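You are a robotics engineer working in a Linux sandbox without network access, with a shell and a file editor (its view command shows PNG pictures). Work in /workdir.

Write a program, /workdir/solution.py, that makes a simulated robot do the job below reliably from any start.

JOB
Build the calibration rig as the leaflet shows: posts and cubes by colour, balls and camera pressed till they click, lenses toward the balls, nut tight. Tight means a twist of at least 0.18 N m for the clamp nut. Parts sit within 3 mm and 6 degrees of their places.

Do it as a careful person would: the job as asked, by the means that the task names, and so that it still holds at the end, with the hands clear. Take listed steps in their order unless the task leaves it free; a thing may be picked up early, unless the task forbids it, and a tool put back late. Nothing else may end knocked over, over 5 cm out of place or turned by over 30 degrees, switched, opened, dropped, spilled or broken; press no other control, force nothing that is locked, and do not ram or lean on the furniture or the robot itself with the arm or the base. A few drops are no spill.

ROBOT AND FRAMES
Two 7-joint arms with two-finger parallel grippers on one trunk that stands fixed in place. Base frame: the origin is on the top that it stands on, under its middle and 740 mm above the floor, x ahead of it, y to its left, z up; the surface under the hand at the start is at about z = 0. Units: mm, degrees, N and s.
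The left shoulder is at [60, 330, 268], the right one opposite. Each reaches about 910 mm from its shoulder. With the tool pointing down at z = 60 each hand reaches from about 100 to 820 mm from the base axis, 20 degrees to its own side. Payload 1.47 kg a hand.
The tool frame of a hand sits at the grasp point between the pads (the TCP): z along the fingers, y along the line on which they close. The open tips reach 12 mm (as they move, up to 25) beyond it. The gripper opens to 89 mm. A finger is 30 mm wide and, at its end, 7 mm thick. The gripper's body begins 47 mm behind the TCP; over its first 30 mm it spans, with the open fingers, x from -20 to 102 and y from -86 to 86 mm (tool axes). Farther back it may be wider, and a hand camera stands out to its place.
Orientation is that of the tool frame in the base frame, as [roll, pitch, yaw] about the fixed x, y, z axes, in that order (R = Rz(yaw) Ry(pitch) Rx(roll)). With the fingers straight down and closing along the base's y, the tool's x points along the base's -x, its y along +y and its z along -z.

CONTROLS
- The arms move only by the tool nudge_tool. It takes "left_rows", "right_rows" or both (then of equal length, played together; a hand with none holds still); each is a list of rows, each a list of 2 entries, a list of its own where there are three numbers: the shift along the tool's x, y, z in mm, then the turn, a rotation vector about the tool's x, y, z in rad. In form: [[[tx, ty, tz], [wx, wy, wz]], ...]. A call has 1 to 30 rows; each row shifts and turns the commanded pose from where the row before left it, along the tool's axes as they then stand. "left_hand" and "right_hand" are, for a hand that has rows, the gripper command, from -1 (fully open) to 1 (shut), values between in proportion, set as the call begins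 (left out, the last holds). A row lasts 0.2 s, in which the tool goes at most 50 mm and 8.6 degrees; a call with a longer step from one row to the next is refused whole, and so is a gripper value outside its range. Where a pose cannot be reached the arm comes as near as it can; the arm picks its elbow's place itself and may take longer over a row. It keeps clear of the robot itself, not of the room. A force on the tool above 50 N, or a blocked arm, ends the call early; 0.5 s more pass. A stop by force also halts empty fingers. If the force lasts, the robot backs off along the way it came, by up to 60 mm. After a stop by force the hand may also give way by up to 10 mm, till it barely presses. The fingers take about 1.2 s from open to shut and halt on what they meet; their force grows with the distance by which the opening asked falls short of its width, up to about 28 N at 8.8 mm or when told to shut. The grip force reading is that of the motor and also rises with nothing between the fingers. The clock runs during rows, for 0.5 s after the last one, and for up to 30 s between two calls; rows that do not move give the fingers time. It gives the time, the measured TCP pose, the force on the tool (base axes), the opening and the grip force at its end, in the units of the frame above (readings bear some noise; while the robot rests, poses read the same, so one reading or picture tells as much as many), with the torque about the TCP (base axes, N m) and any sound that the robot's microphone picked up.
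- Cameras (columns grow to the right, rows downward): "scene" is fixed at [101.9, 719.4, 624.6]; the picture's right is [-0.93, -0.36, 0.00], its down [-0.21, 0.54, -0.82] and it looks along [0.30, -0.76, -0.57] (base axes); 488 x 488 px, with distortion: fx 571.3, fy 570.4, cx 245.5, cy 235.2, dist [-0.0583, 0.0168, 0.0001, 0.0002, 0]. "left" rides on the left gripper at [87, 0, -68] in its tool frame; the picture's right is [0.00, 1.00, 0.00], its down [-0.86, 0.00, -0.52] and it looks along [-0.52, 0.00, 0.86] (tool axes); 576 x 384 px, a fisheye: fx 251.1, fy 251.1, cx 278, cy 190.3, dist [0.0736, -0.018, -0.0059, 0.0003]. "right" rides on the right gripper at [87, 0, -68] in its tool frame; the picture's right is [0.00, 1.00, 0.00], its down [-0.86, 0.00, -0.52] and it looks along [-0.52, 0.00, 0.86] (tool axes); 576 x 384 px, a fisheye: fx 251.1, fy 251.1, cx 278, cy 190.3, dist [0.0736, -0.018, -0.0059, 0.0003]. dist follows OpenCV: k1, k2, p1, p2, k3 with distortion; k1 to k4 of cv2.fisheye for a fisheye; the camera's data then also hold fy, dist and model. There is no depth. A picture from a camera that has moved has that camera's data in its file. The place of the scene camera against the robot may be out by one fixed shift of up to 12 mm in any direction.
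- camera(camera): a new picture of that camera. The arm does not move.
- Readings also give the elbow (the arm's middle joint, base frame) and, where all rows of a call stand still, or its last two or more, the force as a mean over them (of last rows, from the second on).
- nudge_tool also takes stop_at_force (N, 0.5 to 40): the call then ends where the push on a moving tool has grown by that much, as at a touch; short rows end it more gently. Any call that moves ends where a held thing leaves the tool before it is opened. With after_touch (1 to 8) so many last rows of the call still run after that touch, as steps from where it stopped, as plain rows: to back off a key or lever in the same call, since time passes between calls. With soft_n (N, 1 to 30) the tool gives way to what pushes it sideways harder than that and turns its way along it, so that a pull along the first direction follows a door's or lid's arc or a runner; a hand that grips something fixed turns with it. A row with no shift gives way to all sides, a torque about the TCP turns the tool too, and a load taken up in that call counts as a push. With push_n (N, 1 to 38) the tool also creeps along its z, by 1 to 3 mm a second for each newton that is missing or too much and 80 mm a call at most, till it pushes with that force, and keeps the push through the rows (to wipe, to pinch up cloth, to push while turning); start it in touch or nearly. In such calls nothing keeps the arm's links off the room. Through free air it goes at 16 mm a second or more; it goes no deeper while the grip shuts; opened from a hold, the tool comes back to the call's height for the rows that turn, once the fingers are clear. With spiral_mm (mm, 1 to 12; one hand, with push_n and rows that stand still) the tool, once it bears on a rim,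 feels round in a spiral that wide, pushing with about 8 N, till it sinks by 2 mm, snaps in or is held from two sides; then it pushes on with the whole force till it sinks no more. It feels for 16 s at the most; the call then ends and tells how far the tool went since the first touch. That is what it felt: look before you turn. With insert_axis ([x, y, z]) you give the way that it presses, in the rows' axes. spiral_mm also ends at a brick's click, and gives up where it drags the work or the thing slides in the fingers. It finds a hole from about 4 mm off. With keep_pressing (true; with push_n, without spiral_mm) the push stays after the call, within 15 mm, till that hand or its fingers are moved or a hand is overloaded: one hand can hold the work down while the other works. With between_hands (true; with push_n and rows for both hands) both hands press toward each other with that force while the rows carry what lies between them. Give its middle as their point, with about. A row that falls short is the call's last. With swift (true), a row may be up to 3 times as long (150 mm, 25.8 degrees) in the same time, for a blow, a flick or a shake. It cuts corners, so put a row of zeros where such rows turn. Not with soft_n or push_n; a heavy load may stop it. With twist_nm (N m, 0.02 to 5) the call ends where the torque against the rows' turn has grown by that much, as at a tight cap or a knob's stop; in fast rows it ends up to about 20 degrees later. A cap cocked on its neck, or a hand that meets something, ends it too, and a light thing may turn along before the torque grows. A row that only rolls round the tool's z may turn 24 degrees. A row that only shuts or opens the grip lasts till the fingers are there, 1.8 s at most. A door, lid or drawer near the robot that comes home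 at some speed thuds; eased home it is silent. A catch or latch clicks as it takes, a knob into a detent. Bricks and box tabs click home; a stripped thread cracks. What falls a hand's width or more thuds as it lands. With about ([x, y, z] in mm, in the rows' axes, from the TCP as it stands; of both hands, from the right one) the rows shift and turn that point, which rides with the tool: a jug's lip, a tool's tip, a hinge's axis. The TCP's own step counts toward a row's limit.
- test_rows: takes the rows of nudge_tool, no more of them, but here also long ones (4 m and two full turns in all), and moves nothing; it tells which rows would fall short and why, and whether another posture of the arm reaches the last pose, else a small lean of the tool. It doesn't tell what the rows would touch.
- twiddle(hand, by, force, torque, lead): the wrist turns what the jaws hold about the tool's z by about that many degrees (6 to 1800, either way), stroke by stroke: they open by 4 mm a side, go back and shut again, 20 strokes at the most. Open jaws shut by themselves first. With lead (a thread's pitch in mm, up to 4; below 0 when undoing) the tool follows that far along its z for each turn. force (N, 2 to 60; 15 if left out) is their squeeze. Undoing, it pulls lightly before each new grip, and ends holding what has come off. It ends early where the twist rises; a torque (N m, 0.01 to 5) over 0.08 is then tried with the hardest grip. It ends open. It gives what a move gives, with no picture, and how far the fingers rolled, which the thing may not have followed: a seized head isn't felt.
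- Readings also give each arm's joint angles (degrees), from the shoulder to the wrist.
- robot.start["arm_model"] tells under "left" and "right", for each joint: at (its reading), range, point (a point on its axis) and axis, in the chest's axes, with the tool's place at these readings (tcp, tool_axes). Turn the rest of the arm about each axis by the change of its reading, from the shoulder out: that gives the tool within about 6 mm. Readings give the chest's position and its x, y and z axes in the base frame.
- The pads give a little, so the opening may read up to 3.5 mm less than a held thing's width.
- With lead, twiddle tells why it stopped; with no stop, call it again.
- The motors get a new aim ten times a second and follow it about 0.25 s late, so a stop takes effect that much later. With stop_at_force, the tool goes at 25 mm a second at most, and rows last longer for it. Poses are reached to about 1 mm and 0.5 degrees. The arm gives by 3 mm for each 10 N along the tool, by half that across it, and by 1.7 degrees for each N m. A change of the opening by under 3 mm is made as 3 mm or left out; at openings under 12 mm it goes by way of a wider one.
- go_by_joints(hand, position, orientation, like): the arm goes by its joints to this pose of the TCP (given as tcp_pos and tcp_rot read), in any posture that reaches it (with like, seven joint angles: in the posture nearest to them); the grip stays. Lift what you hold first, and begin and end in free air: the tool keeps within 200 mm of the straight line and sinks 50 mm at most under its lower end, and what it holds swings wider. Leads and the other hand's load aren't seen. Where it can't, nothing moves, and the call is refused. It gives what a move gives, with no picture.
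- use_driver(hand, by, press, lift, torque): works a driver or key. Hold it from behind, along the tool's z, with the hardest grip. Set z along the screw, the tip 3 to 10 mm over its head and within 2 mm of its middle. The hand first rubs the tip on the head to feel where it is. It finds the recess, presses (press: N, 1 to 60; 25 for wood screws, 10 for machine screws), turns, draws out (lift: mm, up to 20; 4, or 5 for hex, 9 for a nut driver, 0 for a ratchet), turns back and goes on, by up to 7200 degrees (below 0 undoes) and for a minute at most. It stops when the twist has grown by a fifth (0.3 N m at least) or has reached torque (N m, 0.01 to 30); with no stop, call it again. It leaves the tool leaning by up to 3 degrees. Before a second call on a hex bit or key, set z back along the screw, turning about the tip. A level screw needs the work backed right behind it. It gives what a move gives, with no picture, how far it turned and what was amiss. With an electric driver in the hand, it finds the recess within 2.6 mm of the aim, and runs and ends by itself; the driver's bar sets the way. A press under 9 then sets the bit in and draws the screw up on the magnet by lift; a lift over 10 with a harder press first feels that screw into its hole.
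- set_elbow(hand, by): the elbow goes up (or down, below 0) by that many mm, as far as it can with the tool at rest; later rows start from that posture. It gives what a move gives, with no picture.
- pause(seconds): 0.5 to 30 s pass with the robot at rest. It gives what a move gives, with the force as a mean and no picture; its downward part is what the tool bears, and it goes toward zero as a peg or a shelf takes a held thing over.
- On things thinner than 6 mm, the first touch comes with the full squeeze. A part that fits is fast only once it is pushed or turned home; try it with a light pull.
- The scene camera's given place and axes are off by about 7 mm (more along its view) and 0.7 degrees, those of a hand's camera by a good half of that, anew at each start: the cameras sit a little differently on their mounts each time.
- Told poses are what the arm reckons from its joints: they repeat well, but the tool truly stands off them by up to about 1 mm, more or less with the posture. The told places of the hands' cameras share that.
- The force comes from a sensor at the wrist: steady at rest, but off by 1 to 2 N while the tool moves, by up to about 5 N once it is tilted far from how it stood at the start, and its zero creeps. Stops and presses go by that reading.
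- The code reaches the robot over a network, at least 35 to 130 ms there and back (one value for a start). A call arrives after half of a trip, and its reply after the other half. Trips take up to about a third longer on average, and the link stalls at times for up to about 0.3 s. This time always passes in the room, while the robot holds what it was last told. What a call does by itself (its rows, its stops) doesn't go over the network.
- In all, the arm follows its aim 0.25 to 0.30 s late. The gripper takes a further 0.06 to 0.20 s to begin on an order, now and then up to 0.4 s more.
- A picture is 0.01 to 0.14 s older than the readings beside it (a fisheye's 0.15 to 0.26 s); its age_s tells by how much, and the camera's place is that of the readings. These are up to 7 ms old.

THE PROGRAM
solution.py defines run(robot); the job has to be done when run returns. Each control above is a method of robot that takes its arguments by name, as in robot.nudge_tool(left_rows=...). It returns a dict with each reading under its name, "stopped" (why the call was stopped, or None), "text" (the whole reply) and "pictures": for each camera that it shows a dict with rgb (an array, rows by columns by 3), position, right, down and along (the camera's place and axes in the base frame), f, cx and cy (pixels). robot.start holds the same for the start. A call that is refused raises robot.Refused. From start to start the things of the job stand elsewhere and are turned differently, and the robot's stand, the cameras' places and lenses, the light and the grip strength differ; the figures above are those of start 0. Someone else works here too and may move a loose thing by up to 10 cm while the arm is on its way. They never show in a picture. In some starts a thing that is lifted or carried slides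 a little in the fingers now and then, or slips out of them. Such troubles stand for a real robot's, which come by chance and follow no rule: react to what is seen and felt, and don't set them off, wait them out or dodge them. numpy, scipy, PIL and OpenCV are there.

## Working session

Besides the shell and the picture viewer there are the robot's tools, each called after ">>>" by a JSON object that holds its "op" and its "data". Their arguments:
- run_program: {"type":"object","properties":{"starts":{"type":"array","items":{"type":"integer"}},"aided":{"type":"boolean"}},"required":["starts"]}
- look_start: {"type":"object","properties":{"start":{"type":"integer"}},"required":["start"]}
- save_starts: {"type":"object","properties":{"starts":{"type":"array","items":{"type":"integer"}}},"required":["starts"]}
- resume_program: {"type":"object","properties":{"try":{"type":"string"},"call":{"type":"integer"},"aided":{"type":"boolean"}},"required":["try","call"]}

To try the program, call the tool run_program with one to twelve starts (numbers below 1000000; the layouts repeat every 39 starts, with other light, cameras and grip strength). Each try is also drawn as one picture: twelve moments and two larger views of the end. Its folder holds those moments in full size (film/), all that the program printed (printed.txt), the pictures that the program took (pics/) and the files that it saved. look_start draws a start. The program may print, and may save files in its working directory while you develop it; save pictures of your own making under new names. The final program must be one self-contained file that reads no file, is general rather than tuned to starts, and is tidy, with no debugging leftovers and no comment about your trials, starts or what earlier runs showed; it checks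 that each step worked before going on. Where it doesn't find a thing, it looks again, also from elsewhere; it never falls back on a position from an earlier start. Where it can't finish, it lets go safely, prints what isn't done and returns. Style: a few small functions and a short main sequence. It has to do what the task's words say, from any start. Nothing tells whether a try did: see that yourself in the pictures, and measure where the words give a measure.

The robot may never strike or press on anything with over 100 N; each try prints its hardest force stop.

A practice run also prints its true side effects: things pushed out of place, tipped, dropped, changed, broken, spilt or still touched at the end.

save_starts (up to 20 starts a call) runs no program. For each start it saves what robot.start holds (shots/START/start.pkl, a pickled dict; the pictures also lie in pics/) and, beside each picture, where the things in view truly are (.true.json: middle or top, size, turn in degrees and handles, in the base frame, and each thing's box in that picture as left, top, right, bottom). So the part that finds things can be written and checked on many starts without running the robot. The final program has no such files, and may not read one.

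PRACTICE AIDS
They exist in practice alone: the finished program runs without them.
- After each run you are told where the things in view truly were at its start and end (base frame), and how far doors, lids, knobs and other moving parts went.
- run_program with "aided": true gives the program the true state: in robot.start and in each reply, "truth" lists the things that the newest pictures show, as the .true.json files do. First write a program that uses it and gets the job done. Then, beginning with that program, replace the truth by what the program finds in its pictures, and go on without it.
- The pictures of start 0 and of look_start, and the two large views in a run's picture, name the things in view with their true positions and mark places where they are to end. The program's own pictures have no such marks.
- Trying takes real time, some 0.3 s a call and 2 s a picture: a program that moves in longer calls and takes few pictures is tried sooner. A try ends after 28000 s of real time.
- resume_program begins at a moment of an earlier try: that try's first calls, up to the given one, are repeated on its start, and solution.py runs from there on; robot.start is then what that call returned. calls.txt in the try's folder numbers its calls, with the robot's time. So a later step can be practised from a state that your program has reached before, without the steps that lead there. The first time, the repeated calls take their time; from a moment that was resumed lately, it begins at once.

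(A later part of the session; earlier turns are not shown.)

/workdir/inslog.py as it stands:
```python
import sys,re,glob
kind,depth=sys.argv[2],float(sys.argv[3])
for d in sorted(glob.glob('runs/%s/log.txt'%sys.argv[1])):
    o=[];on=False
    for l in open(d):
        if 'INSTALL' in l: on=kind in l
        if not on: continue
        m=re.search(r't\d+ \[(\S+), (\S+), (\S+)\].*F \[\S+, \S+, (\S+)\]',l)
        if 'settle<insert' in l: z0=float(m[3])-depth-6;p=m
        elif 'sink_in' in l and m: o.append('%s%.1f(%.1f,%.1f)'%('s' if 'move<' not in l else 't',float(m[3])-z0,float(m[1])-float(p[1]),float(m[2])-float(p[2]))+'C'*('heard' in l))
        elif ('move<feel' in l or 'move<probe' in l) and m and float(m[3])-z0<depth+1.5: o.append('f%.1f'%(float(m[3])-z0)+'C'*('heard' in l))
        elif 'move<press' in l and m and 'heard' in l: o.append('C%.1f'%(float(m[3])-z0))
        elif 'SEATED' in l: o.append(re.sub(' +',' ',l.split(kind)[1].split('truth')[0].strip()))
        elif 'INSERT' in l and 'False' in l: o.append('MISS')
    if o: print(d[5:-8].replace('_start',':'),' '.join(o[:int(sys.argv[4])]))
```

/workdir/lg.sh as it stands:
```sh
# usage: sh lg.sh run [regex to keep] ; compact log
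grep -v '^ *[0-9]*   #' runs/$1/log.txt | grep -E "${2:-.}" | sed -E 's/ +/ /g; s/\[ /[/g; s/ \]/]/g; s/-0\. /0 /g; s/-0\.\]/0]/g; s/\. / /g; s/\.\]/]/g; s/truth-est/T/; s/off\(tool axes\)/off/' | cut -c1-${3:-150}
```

```bash
cd /workdir && sh lg.sh 031_start50 '.' 170 | awk '/INSTALL camera/{p=1} p' | grep -v FIND; python inslog.py 031_start50 camera 4 60; sh lg.sh 031_start47 '.' 170 | awk '/INSTALL camera/{p=1} p' | grep -v FIND;  python inslog.py 031_start47 camera 4 60
```

```text
3214 INSTALL camera 0 call 1759 MB 308 cpu 371
3225 SEEN camera [396.3 224.5 0] [168.6 0 0] 0.49 
3225 PLAN camera left seated cost 0.8 w 46.0 tilts 0 0 hold [0 0 10.2]
3242 PRINT camera: it slipped out of the fingers
3302 SEEN camera [426.3 182.2 11.6] [155 71.3 -1.9] 0.52 
3344 SEEN camera [428 182.4 12.3] [158 71 1.4] 0.39 
3345 PLAN camera right seated cost 5.1 w 46.0 tilts 21 50 hold [8 0 16.2]
3370 GRIP camera foot [-0.9 -1 0.4] rot [-0.4 0.1 0.1] 0.13->0.43 
3381 BASE moved [1.3 -0.3] [462.9 -91.6 -0.3] [-93.6 0 0] -0.00
3381 AIM [0.1 -0.2 0] [-0.2 0 0]
3392 GRIP camera foot [0 0.4 0.3] rot [0.1 -0.1 0] 0.40->0.45 
3392 AIM [0 0 0] [-0.1 0 0]
3524 FELT probes 25 None h 6.0
3524 INSERT camera False off [-5.8 3.1 -2.4] dz 6.0 F [-2.2, -0.3, 2.0] 
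3565 SEEN camera [251 -118.9 0.5] [-93.3 0 0] 0.44 
3565 PLAN camera right seated cost 0.5 w 46.0 tilts 0 0 hold [0 0 10.2]
3586 GRIP camera foot [-0.7 -0.6 -0.8] rot [0 0.2 0] 0.10->0.26 
3599 BASE moved [0.3 0.1] [463.2 -91.5 -0.3] [-93.6 0 0] 0.12
3599 AIM [-0.1 0 0] [0.2 0 0]
3610 GRIP camera foot [-0.3 -1 0.2] rot [-0.1 -0.7 -0.3] 0.22->0.27 
3610 AIM [0 0 0] [0.2 0 0]
3706 FELT probes 18 [4.5 -1.5] h 2.1
3720 INSERT camera True off [-4.5 -1.7 -0.6] dz 0.6 F [-3.4, -5.5, 21.3] click
3724 PRINT Done: the rig is built.
031:50 f2.9 f2.7 MISS f5.1 f4.9 f4.9 f5.0 f5.1 f4.9 f5.2 f4.8 f4.5 f4.8 f4.9 f2.3 f4.7 f4.9 f4.4 f5.0 f4.8 f1.9 C0.4
2089 INSTALL camera 0 call 1002 MB 332 cpu 208
2108 SEEN camera [425.4 485.8 0] [146.7 0 0] 0.46 
2108 PLAN camera left seated cost 0.6 w 46.0 tilts 0 0 hold [0 0 14.2]
2131 GRIP camera foot [-2.3 0.5 0] rot [0.3 -4.2 0.2] 0.17->0.41 
2145 BASE moved [-0.2 0] [357.9 227.4 0.2] [-97.2 0 0] 0.10
2145 AIM [0 -0.4 0] [-1 0 0]
2159 GRIP camera foot [-0.3 -0.3 0.6] rot [0.3 0.1 0.1] 0.34->0.45 
2159 AIM [-0.1 -0.2 0] [-0.8 0 0]
2168 FELT probes 1 [0 0] h 1.5
2199 INSERT camera True off [-0.2 0.2 5.6] dz -5.6 F [-0.1, -9.1, 30.9] 
2247 SEEN camera [505.6 -90.7 0] [134.5 0 0] 0.52 
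2248 PLAN camera left seated cost 0.3 w 46.0 tilts 0 0 hold [0 0 10.2]
2272 GRIP camera foot [-1.2 0.4 0.3] rot [0.3 -1.9 0] 0.19->0.27 
2284 BASE moved [-0.1 -0.1] [357.7 227.2 0.2] [-97.2 0 0] 0.04
2284 AIM [-0.4 0.2 0] [-0.3 0 0]
2297 GRIP camera foot [-0.5 -0.2 0.8] rot [0.2 -1.3 0.2] 0.17->0.40 
2297 AIM [-0.5 0.2 0] [-0.2 0 0]
2306 FELT probes 1 [0 0] h 1.7
2335 INSERT camera True off [-1 0.1 5.3] dz -5.4 F [-2.9, -7.6, 30.2] 
2380 PRINT camera: it didn't click
2657 SEEN camera [521.2 57.7 32.1] [86.3 82.6 -93.1] 0.26 
2693 SEEN camera [365.2 292 128] [-96.6 0 0] 0.42 
2732 SEEN camera [364.8 291.8 128.2] [-97.7 0 0] 0.43 
2733 PLAN camera left seated cost 0.4 w 46.0 tilts 0 0 hold [0 0 10.2]
2759 GRIP camera foot [-0.8 0.5 0] rot [0.2 -0.4 0.3] 0.31->0.26 
2772 BASE moved [0 0] [357.7 227.2 0.2] [-97.2 0 0] 0.01
2773 AIM [-0.4 0.2 0] [-0.4 0 0]
2786 GRIP camera foot [-0.4 -0.3 0.3] rot [0.2 -0.6 0.1] 0.20->0.26 
2786 AIM [-0.3 0.3 0] [-0.4 0 0]
2806 FELT probes 3 [1.8 0] h 0.6
2824 INSERT camera True off [-2.4 0.7 1.1] dz -1.1 F [-1.8, -6.8, 21.9] click
2829 PRINT Done: the rig is built.
031:47 f2.0 f1.1 f3.3 f3.6 f0.8 C-0.9
```

```bash
cd /workdir && ls && wc -l src/*.py && cat build.sh && cat src/c_plan.py
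```

```text
__pycache__
build.sh
c1.py
c2.py
cal0.pkl
dev.py
drop.py
e1.py
e2.py
e3.py
e4.py
e4lib.py
e5.py
e6.py
e7.py
ed.py
f1.py
f2.py
f3.py
f4.py
f5.py
g1.py
g2.py
g3.py
g4.py
g5.py
h1.py
h2.py
h3.py
h4.py
inslog.py
k1.py
k2.py
k3.py
k4.py
k5.py
k6.py
k7.py
k8.py
k9.py
keep.sh
lg.sh
lib0.py
m1.py
meas.py
mem.py
mont.py
n1.py
n2.py
nutlog.sh
p1.py
p2.py
p3.py
p4.py
pics
q1.py
q2.py
r1.py
r2.py
raw.sh
res.py
resume.sh
runs
s1.py
shots
sim.py
simall.sh
sm.py
sm.sh
solution.py
src
src_bak020
src_bak021
src_bak022
src_bak025
src_bak028
start0
t1.py
t2.py
t3.py
t4.py
t5.py
t6.py
t7.py
t8.py
t9.py
tmp
tr.py
v.py
x1.py
x2.py
  259 src/a_shapes.py
  207 src/b_vision.py
  378 src/c_plan.py
  144 src/d_robot.py
  356 src/e_bench.py
  273 src/f_job.py
   83 src/z_debug.py
 1700 total
cd /workdir; if [ "$1" = final ]; then cat src/[a-y]_*.py > solution.py; else cat src/[a-y]_*.py src/z_debug.py $1 > solution.py; fi; python -m py_compile solution.py; date


# ---------------------------------------------------------------- parts and grips

DOWN = pose(pitch=180)
FLIPS = [pose(), pose(yaw=180)] + [pose(**{axis: turn}) for axis in ("pitch", "roll") for turn in (90, 180, 270)]
PLAY, LEAST_PLAY = 16, 7
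# Where on the pads a part may sit: off their middle, back from their tips, and what that costs.
PAD_SPOTS = [(0, 20, 0), (0, 13, 0.2), (0, 9, 0.5), (0, 6, 1), (0, 4, 3), (3, 4.5, 3), (-3, 4.5, 3),
             (8, 7, 1), (-8, 7, 1), (9, 6, 2), (-9, 6, 2), (11.5, 3.5, 4), (-11.5, 3.5, 4)]


@dataclass(eq=False)
class Kind:
    """A sort of part: its seats on the base, how deep it goes in, and how it lies and is held."""
    name: str
    shape: Shape
    seats: list
    depth: float
    symmetry: int
    holds: list
    jaws: tuple = ((0, 0),)
    rests: tuple = ((0, 0),)
    falls: tuple = ((90, 0), (180, 0))
    tilts: range = range(15, 181, 15)
    finish: str = ""

    @cached_property
    def turns(self):
        return np.array([pose(yaw=360 * k / self.symmetry) for k in range(self.symmetry)])

    @cached_property
    def leans(self):
        """The ways to rest against something."""
        return tuple(product(self.tilts, range(0, 360 // self.symmetry, 45)))

    def fallen(self, rests):
        """Whether the part may be the wrong way round if it lies in one of these ways."""
        return self is not BALL and not set(rests) <= set(self.rests)

    def twins(self, frame, slides):
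        """The frames that put the part's main body in the same place, or so far along its axis."""
        body = self.shape.solids[0].corners
        flips = pose(*body.mean(0)) @ FLIPS @ pose(*-body.mean(0))
        flips = frame @ flips[norm(np.ptp(carry(flips, body), axis=1) - np.ptp(body, axis=0)) < 1]
        return np.vstack([flips[angle(flips[:, :3, 2], UP) < self.tilts[-1] + 10] @ pose(z=slide) for slide in slides])

    def stances(self, rests, step=None):
        """The part at rest on z = 0 with its middle over the origin, by tilt and spin about its axis, at all yaws."""
        step = step or min(20, 600 / self.shape.radius)
        frames = np.array([pose(yaw=yaw, pitch=tilt) @ pose(yaw=spin) for tilt, spin in rests
                           for yaw in np.arange(0, 360 if tilt % 180 else 360 / self.symmetry, step)])
        frames[:, :2, 3] = -self.shape.centre(frames)[:, :2]
        frames[:, 2, 3] = -carry(frames, self.shape.corners)[..., 2].min(1)
        return frames

    @cached_property
    def grips(self):
        """Tool poses in the part's frame, with the width held and a cost for each."""
        grips = []
        for hold, (yaw, roll) in product(self.holds, self.jaws):
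            jaw, extra = pose(*hold, yaw=yaw, roll=roll), 2 * (hold != self.holds[0])
            span = carry(np.linalg.inv(jaw), self.shape.corners)[:, 1]
            width = np.ptp(span).round(1)
            grips += [(jaw @ pose(pitch=pitch) @ pose(-aside, span.max() - width / 2, back - tip_reach(width)),
                       width, cost + extra) for pitch in range(0, 360, 10) for aside, back, cost in PAD_SPOTS]
        return [np.array(column) for column in zip(*grips)]


ROUND = 24
SLENDER = dict(falls=((90, 0),), tilts=range(15, 136, 15))
MAST = Kind("mast", mast_shape(), [pose(MAST_X, 0, PLATE_TOP)], 22, 4, [(0, 0, z) for z in (92, 55, 18)], **SLENDER)
CUBES = [Kind(f"{colour} cube", cube_shape(colour), [pose(*xy, PLATE_TOP)], 14, 4, [(0, 0, 21), (0, 0, 13)])
         for colour, xy in PEGS.items()]
POSTS = [Kind(f"{colour} post", post_shape(colour), [pose(*xy, PLATE_TOP) for xy in SOCKETS[colour]], 14, ROUND,
              [(0, 0, z) for z in (length - 12, length / 2, 8)], **SLENDER) for colour, length in POST_LENGTH.items()]
BALL = Kind("ball", ball_shape(), [pose(*xy, PLATE_TOP + POST_LENGTH[c]) for c in SOCKETS for xy in SOCKETS[c]], 6, ROUND,
            [(0, 0, 20)], jaws=[(0, roll) for roll in (0, 40, -40, 60, -60, 80, -80)], rests=((77, 0), (0, 0), (100, 0)),
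            falls=((130, 0),), tilts=range(90, 181, 15), finish="click")
BRACKET = Kind("bracket", bracket_shape(), [pose(MAST_X, 0, 114)], 16, 1, [(8, 0, 11), (45, 0, 12)], jaws=((0, 0), (180, 0)),
               falls=((174.5, 180), (70, 0), (70, 180)))
NUT = Kind("nut", nut_shape(), [pose(MAST_X, 0, 128)], 10, 8, [(0, 0, 12), (0, 0, 6)], jaws=((22.5, 0), (0, 90)),
           falls=((90, 22.5), (180, 0)), finish="twist")
CAMERA = Kind("camera", camera_shape(), [pose(MAST_X + 40, 0, 128)], 4, 1, [(0, 0, 20), (0, 0, 12)],
              jaws=((0, 0), (180, 0), (90, 0), (270, 0), (0, 90), (0, -90)),
              falls=((90, 0), (90, 90), (90, 180), (90, 270), (180, 0)), finish="click")
STEPS = [[MAST], CUBES, POSTS, [BALL], [BRACKET], [NUT], [CAMERA]]
ORDER = sum(STEPS, [])
BASE, LEAFLET = base_shape(), leaflet_shape()
STAND = [box(22, 22, (-3, 0), "grey"), box(15, 15, (0, 18), "grey")]
MAST_IN_STAND = replace(MAST, shape=Shape(MAST.shape.solids + STAND))
TRAY = Shape([box(68, 42, (0, 7), "grey"),
              *[rod(8.2, (6.9, 7.1)).at(pose(x, y)) for x in (-52, 0, 52) for y in (-28, 28)]])


# ---------------------------------------------------------------- room to move

SHOULDER = dict(left=np.array([60.0, 330, 268]), right=np.array([60.0, -330, 268]))
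OTHER = dict(left="right", right="left")
TRUNK = [rod(48, (0, 115)).at(pose(-15)), box((-130, 62), 27, (0, 115)), box((-150, 10), 22, (0, 600))]
ARM_FEET = [rod(60, (0, 200), sides=32).at(pose(x + ahead, y)) for x, y, _ in SHOULDER.values() for ahead in (-24, 0, 15)]
RACK = [box(68, 42, (0, 17)), box(81, 8, (0, 6))]
EASEL = [box((x, x + 4), 212, (0, 12 + 1.73 * x)) for x in range(0, 160, 4)]
WALL = box((-45, 400), 1500, (0, 900))
BEHIND_EASEL = pose(205)
BARE, SNUG, CLEAR, ROOMY, AMPLE, CRUISING = range(6)


class Heights:
    """The tops of all things on a grid, grown sideways and upward by a ladder of margins.

    It also holds where the hands wait, and the tool poses that have failed.
    """
    CORNER, CELL, SIZE = np.array([-400, -950]), 2, (700, 950)
    MARGINS = [(0, 0), (2, 1), (6, 2), (18, 12), (50, 50)]

    def __init__(self, things, parked, failed):
        tops = self.draw(things + TRUNK + ARM_FEET)
        ladder = [spread(tops, side // self.CELL) + up for side, up in self.MARGINS]
        cruising = np.max([spread(self.draw(things), 26 // self.CELL) + 22, ladder[CLEAR] + 1,
                           spread(self.draw(ARM_FEET), 14 // self.CELL)], 0).clip(60)
        self.tops, self.parked, self.failed = np.stack([*ladder, cruising]), parked, list(failed)

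    def draw(self, solids):
        tops = np.zeros(self.SIZE, np.float32)
        for solid in sorted(solids, key=lambda solid: solid.corners[:, 2].max()):
            outline = ((solid.corners[:, :2] - self.CORNER) / self.CELL)[:, ::-1].round().astype(np.int32)
            cv2.fillConvexPoly(tops, cv2.convexHull(outline), solid.corners[:, 2].max())
        return tops

    def gap(self, points, margin):
        """How far the points lie above the tops."""
        cells = np.clip((points[..., :2] - self.CORNER) / self.CELL + 0.5, 0, np.subtract(self.SIZE, 1)).astype(int)
        return points[..., 2] - self.tops[margin, cells[..., 0], cells[..., 1]]


def shell(solids, spacing):
    """Points all over the solids' surfaces."""
    points = []
    for solid in solids:
        ends = zip(solid.corners.min(0), solid.corners.max(0))
        grid = np.array(list(product(*[np.linspace(low, high, int((high - low) / spacing) + 2) for low, high in ends])))
        outside = (grid @ solid.planes[:, :3].T + solid.planes[:, 3]).max(1)
        points += [solid.corners, grid[(outside < 0.1) & (outside > -0.6 * spacing)]]
    return np.unique(np.vstack(points).round(2), axis=0)


@lru_cache
def hand_points(width, play):
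    """Points on a hand that closes by so much to this width."""
    return np.vstack([shell(fingers(width) + fingers(min(width + play, 89)), 12), shell(HAND, 19)])


def headroom(tools, width, play, heights, margin):
    """How far the hand stays above all things, its tips with this margin and the rest with the next."""
    points = hand_points(width, play)
    return heights.gap(carry(tools, points), margin + (points[:, 2] < -20)).min(-1)


def raised(tool, height):
    """The pose so much higher; beside an arm's foot, which bulges, it lies straight back along the fingers."""
    beside = min(norm((tool[:3, 3] - shoulder)[:2]) for shoulder in SHOULDER.values()) < 135
    return tool @ pose(z=height / tool[2, 2]) if beside else pose(z=height) @ tool


def arm_shape(hand, places, pointing):
    """Wrist point, forearm direction and the side the hand is offset to, with the elbow up."""
    side = across((places - SHOULDER[hand]) * (1, 1, 0), pointing)
    for _ in range(5):
        wrist = places - 247 * pointing - 76 * side
        line = wrist - SHOULDER[hand]
        dip = np.arccos(np.clip((norm(line) ** 2 + 351.2 ** 2 - 297.7 ** 2) / (702.4 * norm(line)), -1, 1)) + 0.22
        forearm = unit(line) * np.cos(dip)[:, None] - across(UP, unit(line)) * np.sin(dip)[:, None]
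        side = across(forearm, pointing)
    return wrist, forearm, side


def arm_cost(hand, tools, heights):
    """How awkward the tool poses are for this arm; infinite where it can't or mustn't go."""
    places, pointing = tools[:, :3, 3], tools[:, :3, 2]
    wrist, forearm, side = arm_shape(hand, places, pointing)
    line = wrist - SHOULDER[hand]
    bend, roll = angle(forearm, pointing), angle(side, tools[:, :3, 0])
    twist = angle(np.cross(forearm, pointing), np.cross(UP, line))
    limb = np.stack([places, places - 120 * pointing, wrist + 76 * side, wrist, wrist - 100 * forearm, wrist - 200 * forearm])
    other_arm = np.linspace(SHOULDER[OTHER[hand]], heights.parked[OTHER[hand]], 3)[:, None, None]
    apart = norm((limb - other_arm)[..., :2]).min((0, 1))
    lens = norm(((tools @ LENS[:, 3])[:, :3] - SHOULDER[OTHER[hand]])[:, :2])
    strain = np.stack([ramp(norm(line[:, :2]), 230, 150), ramp(norm(line), 520, 615), ramp(bend, 30, 12), ramp(bend, 120, 150),
                       ramp(twist, 60, 100), ramp(roll, 60, 160), ramp(apart, 280, 200), ramp(lens, 200, 155),
                       ramp(heights.gap(limb[2:], AMPLE).min(0), 30, 0)])
    return np.where(strain.max(0) < 1, (strain ** 2).sum(0), np.inf)


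def tool_cost(tools, widths, heights, hands):
    """For each hand, what it costs to put the tool at these poses; infinite where it would touch."""
    tilt, slant = angle(tools[:, :3, 2], -UP), abs(90 - angle(tools[:, :3, 1], UP))
    cost = np.full((len(hands), len(tools)), np.inf)
    for width in np.unique(widths):
        tips = carry(tools, fingers(width)[0].corners * (1, 0, 1))
        fair = np.flatnonzero((widths == width) & (tilt < 62) & (slant < 35) & (tips[..., 2].min(1) > 1))
        cost[:, fair] = [arm_cost(hand, tools[fair], heights) for hand in hands]
        fair = fair[np.isfinite(cost[:, fair]).any(0)]
        for play, margin, price in ((PLAY, CLEAR, 0.6), (PLAY, SNUG, 50), (LEAST_PLAY, SNUG, 5), (LEAST_PLAY, BARE, np.inf)):
            batches = np.array_split(tools[fair], len(fair) // 100 + 1)
            gaps = np.concatenate([headroom(batch, width, play, heights, margin) for batch in batches])
            cost[:, fair] += np.where(gaps < -300, np.inf, np.where(gaps < 0, price, 0))
            fair = fair[gaps < 0]
    for tool in heights.failed:
        off = norm((tools - tool)[:, :3, 3])
        cost += 15 * (off < 35) * ramp(abs(tools[:, :3, 1] @ tool[:3, 1]), 0.7, 1) + 15 * ramp(off, 10, 0)
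    return cost + (tilt / 40) ** 2 + tilt / 60 + slant ** 0.5 * ramp(slant, 0, 12)


def grip_cost(kind, frames, heights, hands, grips):
    """The cost of holding the part at these frames, by frame, hand, turn of the part and grip."""
    costs = np.full((len(frames), len(hands), kind.symmetry, len(grips[0])), np.inf)
    for frame, cost in zip(frames, costs):
        tools = (frame @ kind.turns)[:, None] @ grips[0]
        level = (tools[..., 2, 2] < -0.4) & (abs(tools[..., 2, 1]) < (0.17 if kind.symmetry == ROUND else 0.6))
        cost[:, level] = tool_cost(tools[level], np.broadcast_to(grips[1], level.shape)[level], heights, hands)
    return costs + grips[2] / 2


def rest_frames(kind, frame, heights):
    """Ways to lay the part down at a few bare places between the arms, and ways to hold it there just as it is."""
    spots = np.array(list(product(range(160, 520, 15), range(-330, 331, 15), [0])), float)
    ring, centre = rod(kind.shape.radius + 5, (13,)).corners, kind.shape.centre(frame)
    room = sum((heights.gap(spots[:, None] + ring * (k, k, 1), ROOMY) > 0).all(1) / 2 ** k for k in (0, 0.5, 1, 1.5, 2, 3))
    chosen = []
    for spot in spots[np.argsort(norm(spots - centre) - 300 * room)]:
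        bare = (heights.gap(spot + np.vstack([ring, ring * (0.4, 0.4, 1)]), ROOMY) > 0).all()
        if bare and all(norm(spot - other) > 130 for other in chosen):
            chosen.append(spot)
    stable = kind.stances(kind.rests[:2] if kind is BALL else kind.rests + kind.falls, 45)
    lowered = pose(*-centre[:2], 12 - lowest(kind.shape, frame)) @ frame
    return [np.reshape([pose(*spot) @ stance for spot in chosen[:3] for stance in stances], (-1, 4, 4))
            for stances in (stable, [pose(yaw=yaw) @ lowered for yaw in range(0, 360, 90)])]


@dataclass
class Plan:
    """Take the part with this grip at source and carry it to target: its seat, or a place to grip it anew."""
    hand: str
    grip: np.ndarray
    width: float
    source: np.ndarray
    target: np.ndarray
    seated: bool
    cost: float


def coaxial(grips):
    return (angle(grips[..., :3, 2], -UP) < 4) & (norm(grips[..., :2, 3]) < 2.5)


def plan_move(kind, frame, seat, heights, hands):
    """The cheapest way to the seat; where no grip serves both ends, the first leg of one by way of the bench."""
    frames, grips = np.array([frame, seat]), kind.grips
    costs = grip_cost(kind, frames, heights, hands, grips)
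    if kind.finish == "twist":
        costs[1][..., ~coaxial(grips[0])] = np.inf
    legs = np.zeros(1)
    if not (costs.min(2).sum(0) < 7).any():
        stable, loose = rest_frames(kind, frame, heights)
        frames = np.concatenate([frames, stable, loose])
        costs = np.concatenate([costs, grip_cost(kind, frames[2:], heights, hands, grips)])
        legs = np.array([0] + [100.0] * (len(frames) - 2))
        for _ in range(4):
            onward = (costs[1:].min(2) + legs[:, None, None]).min(0)
            legs[1:][:len(stable)] = (costs[2:][:len(stable)].min(2) + onward).min((1, 2)) + 2
    total = costs[0].min(1) + costs[1:].min(2) + legs[:, None, None] + 0.3 * np.arange(len(hands))[:, None]
    end, hand, grip = np.unravel_index(total.argmin(), total.shape)
    source, target = [frames[k] @ kind.turns[costs[k, hand, :, grip].argmin()] for k in (0, end + 1)]
    return Plan(hands[hand], grips[0][grip], grips[1][grip], source, target, end == 0, total.min())


def ranked(tools, cost):
    return tools[np.argsort(cost)[:np.isfinite(cost).sum()]]


def placings(kind, plan, frames, heights):
    """Tool poses that put the held part at one of these frames, the best first."""
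    cost = grip_cost(kind, frames, heights, [plan.hand], [plan.grip[None], plan.width, 0])
    return ranked((frames[:, None] @ kind.turns @ plan.grip).reshape(-1, 4, 4), cost.ravel())


def stroke_starts(body):
    """Poses of the shut fingers just behind these points, to push them along x."""
    tools = np.array([pose(pitch=pitch, roll=roll) @ DOWN @ pose(yaw=yaw)
                      for pitch, roll, yaw in product((0, 25, -25), (0, 20, -20, 35, -35), range(0, 360, 90))])
    tips = carry(tools, shell(fingers(0), 4))
    tools[:, :3, 3] = (0, body[:, 1].mean(), 0) - tools[:, :3, 2] * (0, tip_reach(0), 0)
    tools[:, 2, 3] = body[:, 2].min() + 3 - tips[..., 2].min(1)
    beside = tips[..., 2] + tools[:, 2:3, 3] < body[:, 2].max() + 3
    tools[:, 0, 3] = body[:, 0].min() - 3 - np.where(beside, tips[..., 0], -np.inf).max(1)
    return np.vstack([pose(y=aside) @ tools for aside in (0, 6, -6)])


def plan_shove(kind, frame, heights, hands):
    """The cost, the hand and the tool poses of the best stroke that pushes the part toward open bench."""
    centre, body = kind.shape.centre(frame), carry(frame, kind.shape.corners)
    floor = centre * (1, 1, 0) + body[:, 2].min() * UP
    rings = np.vstack([rod(kind.shape.radius + extra, (5,)).corners + floor for extra in (0, 15, 30)])
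    strokes = [(np.inf, None, None)]
    for heading, length in product([pose(yaw=yaw) for yaw in range(0, 360, 15)], (35, 70)):
        track = np.array([pose(*far * heading[:3, 0]) for far in np.linspace(0, length, 4)])
        if heights.gap(carry(track, (body + floor) / 2), BARE).min() > -2:
            starts = heading @ stroke_starts(carry(heading.T, body))
            tools = np.array([starts @ pose(z=-50), starts @ pose(z=-25), *track[:, None] @ starts])
            cost = np.mean([tool_cost(poses, np.zeros(len(poses)), heights, hands) for poses in tools], 0)
            cost += 150 * np.mean(heights.gap(carry(track[-1], rings), CLEAR) < 0) + np.arange(cost.shape[1]) / 400
            hand, best = np.unravel_index(cost.argmin(), cost.shape)
            strokes.append((cost.min(), hands[hand], tools[[0, 2, -1], best]))
    return min(strokes, key=lambda stroke: stroke[0])


def viewpoints(target, distance, heights, hand, outline, taken):
    """Tool poses that show the target aslant, from other sides than the views already taken; the best first."""
    aim = pose(pitch=-25)[:3, 2]
    yaws, pitches, stretches = np.array(list(product(range(0, 360, 15), (0, -16, 20), (1, 1.25, 1.6, 2.1)))).T
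    tools = np.array([pose(*target, yaw=yaw, pitch=pitch) @ DOWN @ pose(*-(LENS[:3, 3] + distance * stretch * aim))
                      for yaw, pitch, stretch in zip(yaws, pitches, stretches)])
    sights = (tools @ LENS)[:, :3, 3] - target
    hidden = (heights.gap(target + sights[:, None] * np.linspace(0.25, 1, 40)[:, None], CLEAR) < 0).any(1)
    cramped = np.minimum(*[heights.gap(carry(tools, outline), margin) for margin in (ROOMY, CRUISING)]).min(1) < 0
    alike = sum(ramp(angle(sights, view.eye() - target), 70, 0) for view in taken)
    cost = arm_cost(hand, tools, heights) + abs(angle(sights, UP) - 41) / 20
    cost += 3 * stretches + 4 * hidden + 5 * alike + np.where(cramped, np.inf, 0)
    return ranked(tools, cost)


def to_polar(hand, tool):
    """Bearing, distance and height from the shoulder, the tool's lean as seen from there, and the wrist's roll."""
    x, y, _ = tool[:3, 3] - SHOULDER[hand]
    bearing, side = np.arctan2(y, x), arm_shape(hand, tool[None, :3, 3], tool[None, :3, 2])[2][0]
    lean = Rotation.from_rotvec(-bearing * UP).apply(tool[:3, 2])
    return np.array([bearing, np.hypot(x, y), tool[2, 3], *lean, np.arctan2(-side @ tool[:3, 1], side @ tool[:3, 0])])


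def from_polar(hand, rows):
    bearing, distance, height, roll = rows[:, [0, 1, 2, 6]].T
    places = np.stack([distance * np.cos(bearing), distance * np.sin(bearing), height], 1) + SHOULDER[hand] * (1, 1, 0)
    pointing = unit(Rotation.from_rotvec(bearing[:, None] * UP).apply(rows[:, 3:6]))
    side = arm_shape(hand, places, pointing)[2]
    front = side * np.cos(roll)[:, None] + np.cross(pointing, side) * np.sin(roll)[:, None]
    tools = np.tile(np.eye(4), (len(rows), 1, 1))
    tools[:, :3] = np.stack([front, np.cross(pointing, front), pointing, places], -1)
    return tools


def detours(first, last):
    """Ways between two polar poses, the straightest first; others swing in or out and turn the hand sooner or later."""
    random, thirds = np.random.default_rng(0), np.array([[1 / 3], [2 / 3]])
    sweep = min(abs(last - first)[0], 3) / 2
    for freedom in np.linspace(0, 1, 40) ** 0.5:
        stops = first + (last - first) * np.clip(thirds + freedom * random.uniform(-1.2, 1.2, 5)[[0, 1, 2, 3, 3, 3, 4]], 0, 1)
        chord = np.maximum(stops[:, 1] * np.cos(sweep) / np.cos(sweep / 3), np.minimum(stops[:, 1], 280))
        stops[:, 1] = chord + freedom * (random.choice([first[1], last[1], 220, 300, 370, 440]) - chord)
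        corners = [first, *stops, last]
        yield np.vstack([np.linspace(a, b, int(max(abs(b - a) * (10, 0.025, 0.025, 8, 8, 8, 6))) + 1, endpoint=False)
                         for a, b in zip(corners, corners[1:])] + [last])


def route(hand, start, goal, heights, points):
    """Tool poses that go up, round the shoulder and over all things till above the goal; or None."""
    best, least = None, np.inf
    for rows in detours(to_polar(hand, start), to_polar(hand, goal)):
        tools = from_polar(hand, rows)
        lift = -heights.gap(carry(tools, points), CRUISING)
        tools[:, 2, 3] += maximum_filter1d((lift * (lift < 380 - tools[:, 2:3, 3])).max(1).clip(0), 3)
        touching, near = [heights.gap(carry(tools, points), margin).min(1) < 0 for margin in (CLEAR, ROOMY)]
        faults = near.sum() + np.isinf(arm_cost(hand, tools[1:-1], heights)).sum()
        if not touching[2 * touching[0]:].any() and faults < least:
            best, least = tools, faults
        if least == 0:
            break
    return best
```

```bash
cd /workdir && cat src/a_shapes.py && cat q1.py
```

```text
"""Builds the calibration rig: mast, cubes, posts, balls, bracket, nut, camera.

Parts are found by matching their shapes to the pictures of the hand cameras. Grips are chosen
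against a height map of the bench. Lengths are mm, angles degrees, poses 4 x 4 matrices.
"""
from contextlib import contextmanager, suppress
from dataclasses import dataclass, replace
from functools import cached_property, lru_cache
from itertools import product

import cv2
import numpy as np
from scipy.ndimage import map_coordinates, maximum_filter1d
from scipy.optimize import least_squares
from scipy.spatial import ConvexHull, cKDTree
from scipy.spatial.transform import Rotation


# ---------------------------------------------------------------- geometry

UP = np.array([0.0, 0.0, 1.0])


def pose(x=0, y=0, z=0, yaw=0, pitch=0, roll=0):
    frame = np.eye(4)
    frame[:3, :3] = Rotation.from_euler("xyz", [roll, pitch, yaw], degrees=True).as_matrix()
    frame[:3, 3] = x, y, z
    return frame


def motion(steps):
    """The poses for rows of three shifts and a rotation vector."""
    steps = np.asarray(steps, float)
    frames = np.tile(np.eye(4), steps.shape[:-1] + (1, 1))
    frames[..., :3, :3] = Rotation.from_rotvec(steps[..., 3:], degrees=True).as_matrix()
    frames[..., :3, 3] = steps[..., :3]
    return frames


def carry(frames, points):
    return np.asarray(points, float) @ np.swapaxes(frames[..., :3, :3], -1, -2) + frames[..., None, :3, 3]


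def dot(a, b):
    return (a * b).sum(-1)


def norm(vectors):
    return np.linalg.norm(vectors, axis=-1)


def unit(vectors):
    return vectors / (norm(vectors)[..., None] + 1e-9)


def across(vectors, axes):
    """The direction of what is left of the vectors at right angles to the axes."""
    return unit(vectors - axes * dot(vectors, axes)[..., None])


def angle(a, b):
    return np.degrees(np.arccos(np.clip(dot(unit(a), unit(b)), -1, 1)))


def directions(count):
    height = np.linspace(-1, 1, 2 * count + 1)[1::2]
    turn, ring = 2.39996 * np.arange(count), np.sqrt(1 - height ** 2)
    return np.stack([ring * np.cos(turn), ring * np.sin(turn), height], 1)


# ---------------------------------------------------------------- shapes

HUES = dict(red=2, orange=23, yellow=42, green=131, blue=220, purple=270)
COLOURS = [*HUES, "groove", "dark", "grey", "white", "any"]
SIGHTS = cKDTree(directions(240))
EDGES, FACES = 64, 32


@dataclass
class Solid:
    """A convex piece of one colour."""
    corners: np.ndarray
    colour: str = "any"

    def at(self, frame):
        return Solid(carry(frame, self.corners), self.colour)

    @cached_property
    def hull(self):
        return ConvexHull(self.corners)

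    @cached_property
    def planes(self):
        return np.unique(self.hull.equations.round(5), axis=0)

    def hides(self, points, eye):
        rate = (eye - points) @ self.planes[:, :3].T + 1e-9
        crossing = -(points @ self.planes[:, :3].T + self.planes[:, 3] + 0.02) / rate
        return np.where(rate < 0, crossing, 0).max(1) < np.where(rate > 0, crossing, 1).min(1)

    def edge_samples(self, spacing):
        """Rows of point, direction and the normals of the faces on either side."""
        normals = self.hull.equations[:, :3]
        for (face, k), other in np.ndenumerate(self.hull.neighbors):
            a, b = self.corners[np.delete(self.hull.simplices[face], k)]
            if face < other and normals[face] @ normals[other] < 0.99999 and norm(b - a) > 0.8:
                for t in np.linspace(0, 1, 2 * int(norm(b - a) / spacing + 1) + 1)[1::2]:
                    yield [*a + t * (b - a), *unit(b - a), *normals[face], *normals[other], -1]

    def face_samples(self, spacing):
        random = np.random.default_rng(0)
        faces = self.corners[self.hull.simplices]
        area = norm(np.cross(faces[:, 1] - faces[:, 0], faces[:, 2] - faces[:, 0]))
        for face in random.choice(len(faces), int(4 * area.sum() ** 0.5 / spacing), p=area / area.sum()):
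            normal = self.hull.equations[face, :3]
            yield [*random.dirichlet([2, 2, 2]) @ faces[face], 0, 0, 0, *normal, *normal, COLOURS.index(self.colour)]


def box(x, y, z, colour="any"):
    """A block; each side is given by its two ends or by half its length."""
    return Solid(np.array(list(product(*[(-s, s) if np.isscalar(s) else s for s in (x, y, z)])), float), colour)


def rod(radius, z, colour="any", sides=20):
    turns = np.arange(sides) * 2 * np.pi / sides
    return Solid(np.array([(radius * np.cos(t), radius * np.sin(t), end) for t in turns for end in z]), colour)


class Shape:
    """Convex pieces, the main body first, with sample points on their edges and faces."""

    def __init__(self, solids, spacing=3.0, middle=None):
        self.solids = solids
        self.corners = np.vstack([solid.corners for solid in solids])
        self.middle = np.array(middle or (self.corners.min(0) + self.corners.max(0)) / 2)
        self.radius = norm(self.corners - self.middle).max()
        rows = np.array([row for s in solids for row in (*s.edge_samples(spacing), *s.face_samples(spacing))])
        self.points, self.along, self.colour = rows[:, :3], rows[:, 3:6], rows[:, 12].astype(int)
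        self.normals = rows[:, 6:9], rows[:, 9:12]

    @cached_property
    def mark(self):
        """The second piece, which tells the body's ends apart."""
        return Shape(self.solids[1:2], 1.0)

    def centre(self, frames):
        return carry(frames, [self.middle])[..., 0, :]

    def moved(self, frames, steps):
        """The frames after steps about the shape's middle."""
        shift = motion(steps)
        result = shift @ frames
        result[..., :3, 3] += self.centre(frames) + shift[..., :3, 3] - self.centre(result)
        return result

    def visible(self, eye):
        """The samples that show well from there, and how squarely; of a round surface's edges, the outline only."""
        first, second = [dot(unit(eye - self.points), normal) for normal in self.normals]
        smooth = (dot(*self.normals) > 0.8) & (self.colour < 0)
        facing = np.where(smooth, first * second < 0, np.maximum(first, second))
        shown = np.flatnonzero(facing > 0.15)
        for solid in self.solids:
            shown = shown[~solid.hides(self.points[shown], eye)]
        return shown, facing[shown]

    @cached_property
    def aspects(self):
        """For each line of sight, a fixed number of edge samples and of face samples."""
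        shown = [self.visible(self.middle + (140 + 2 * self.radius) * sight) for sight in SIGHTS.data]
        return np.block([[self.select(samples, facing * (self.colour[samples] < 0), EDGES),
                          self.select(samples, facing * (self.colour[samples] >= 0), FACES)] for samples, facing in shown])

    def select(self, samples, weights, count):
        """An even choice of the samples in which the rarer colours get a larger share."""
        share = np.cumsum(weights * np.bincount(self.colour[samples] + 1)[self.colour[samples] + 1] ** -0.6)
        return samples[np.searchsorted(share, (np.arange(count) + 0.5) * share[-1] / count)]


def lowest(shape, frame):
    return carry(frame, shape.corners)[:, 2].min()


SOCKETS = dict(red=[(113, 40), (-25, -58)], yellow=[(-25, 58), (45, -58)], blue=[(45, 58), (113, -40)])
PEGS = dict(orange=(-90, 56), green=(-90, -56))
POST_LENGTH = dict(blue=86, yellow=66, red=46)
MAST_X, PLATE_TOP = -108, 12


def base_shape():
    solids = [box(134.6, 79.6, (0, 12), "dark"), box(15.1, 15.1, (12, 34), "grey").at(pose(MAST_X))]
    solids += [box(6, 6, (11.9, 12.3), "white").at(pose(12 * i - 8, 12 * j - 18))
               for i in range(7) for j in range(4) if (i + j) % 2 == 0]
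    solids += [rod(11.2, (12, 26), colour).at(pose(*xy)) for colour in SOCKETS for xy in SOCKETS[colour]]
    for colour, xy in PEGS.items():
        solids += [s.at(pose(*xy)) for s in (box(14.2, 14.2, (11.9, 12.6), colour), box(5, 5, (12, 26), colour))]
    return Shape(solids, 5.0)


SHEET = pose(z=5, yaw=-90, roll=60)


def leaflet_shape():
    """The lowest strip of the leaning sheet, with its two pictures of the rig."""
    sketch = np.array([(*xy, z) for xy in ((-153, 32), (-74, 11), (-52, 40), (-125, 57)) for z in (0, 0.3)])
    marks = [box(210, (0, 93), (-0.5, 0), "white"), box((42, 157), (11, 78), (0, 0.3), "dark"), Solid(sketch, "dark")]
    return Shape([solid.at(SHEET) for solid in marks], 8.0)


def mast_shape():
    stripes = [box((9.9, 10.2), 3, (2, 108), "groove").at(pose(yaw=yaw)) for yaw in range(0, 360, 90)]
    return Shape([box(10, 10, (0, 110), "grey"), rod(3, (110, 126), "grey", 12), *stripes])


def post_shape(colour):
    length = POST_LENGTH[colour]
    return Shape([rod(6, (0, length), colour), rod(2.2, (length, length + 6), sides=12)])


def ball_shape():
    return Shape([Solid(12.1 * directions(200) + 20 * UP, "white"), rod(7, (0, 12), "dark", 14)], middle=(0, 0, 20))


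def cube_shape(colour):
    tag = [box(12.2, 12.2, (16.9, 17.1), "dark"), box(7.5, 7.5, (17, 17.2), "grey"), box(2.8, 2.8, (17, 17.3), "dark")]
    faces = [pose(z=17)] + [pose(z=17, yaw=yaw, pitch=90) for yaw in range(0, 360, 90)]
    return Shape([box(17, 17, (0, 34), colour), box(5.3, 5.3, (-0.1, 0.1), colour), *[s.at(f) for f in faces for s in tag]])


def bracket_shape():
    below = [box((46, 52), 12, (0, 8)), box(13.5, 13.5, (0, 8), "purple"), box(10.5, 10.5, (-0.1, 0.1), "purple")]
    above = [box((24.5, 55.5), 26.5, (14, 18), "purple"), box((27.5, 52.5), 23.5, (17.9, 18.1), "purple")]
    return Shape([box((-16, 58), 28, (8, 14), "purple"), *below, *above, rod(3.5, (13.9, 14.1), "dark")])


def nut_shape():
    return Shape([rod(14.5, (4, 17), "dark", 8), rod(8.7, (0, 4), "yellow"), rod(3, (-0.1, 17.1), "dark", 12)])


def camera_shape():
    lenses = [rod(5.5, (12, 16), "dark").at(pose(0, y, 17, pitch=90)) for y in (-12, 12)]
    return Shape([box(12, 23, (0, 30), "white"), box((11.9, 12.3), 20, (8, 26), "dark"), *lenses], middle=(0, 0, 15))


def tip_reach(width):
    """How far the finger tips stand out beyond the TCP at this opening."""
    return np.sqrt(55 ** 2 - (width / 2 - 9) ** 2) - 30


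def fingers(width):
    inner, tip = width / 2, tip_reach(width)
    link = Solid(np.vstack([box(9, (inner + 5, inner + 26), (tip - 60, tip - 40)).corners,
                            box(9, (10, 52 + 0.85 * inner), (-80, tip - 69)).corners]))
    finger = [box(15, (inner, inner + 7), (tip - 12, tip)), box(15, (inner, inner + 13), (tip - 62, tip - 12)), link]
    return [solid.at(pose(yaw=yaw)) for yaw in (0, 180) for solid in finger]


LENS = pose(87, 0, -68, yaw=90, roll=-31.2)
HAND = [box((-20, 28), 52, (-100, -47)), box(38, 52, (-146, -100)), box((-57, -33), 16, (-119, -79)),
        box((73, 108), 14, (-98, -61)), box((38, 85), 14, (-125, -88)), rod(46, (-290, -146), sides=12)]
from k1 import *
import time
def cap(P):
    Q=P-(60,-330,55);Q[:,0]-=np.clip(Q[:,0],-24,15);return norm(Q).min()-72
for r,kind,xy in (('029_start61','ball',(14,-254)),('031_start61','ball',(14,-254)),('025_start24','ball',(152,-274)),('023_start12','ball',(107,-245)),('023_start14','ball',(67,-225)),('023_start13','ball',(162,-284))):
    d='runs/'+r;E=pickle.load(open(d+'/ev.pkl','rb'));k=K[kind]
    e=[e for e in E if e['what']=='seen' and e['kind']==kind and norm(k.shape.centre(e['frame'])[:2]-xy)<8][0];b=mkbench(e['state']);b.wall=pose(795);o=[];t=time.time()
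    for n in range(2):
        p=plan_move(k,b.loose[k][0],b.base@k.seats[b.missing(k)[0]],b.without_next(k),['right','left']);g=p.source@p.grip;b.failed.append(g)
        o.append('%s %s %.1f w%.0f tilt%.0f yaw%.0f gap%.0f'%(p.hand[0],'seat' if p.seated else 'via',p.cost,p.width,angle(g[:3,2],-UP),yaw_of(g),cap(carry(g,hand_points(p.width,PLAY)))))
    print(r[9:],xy,' | '.join(o),'%.0fs'%(time.time()-t))
```

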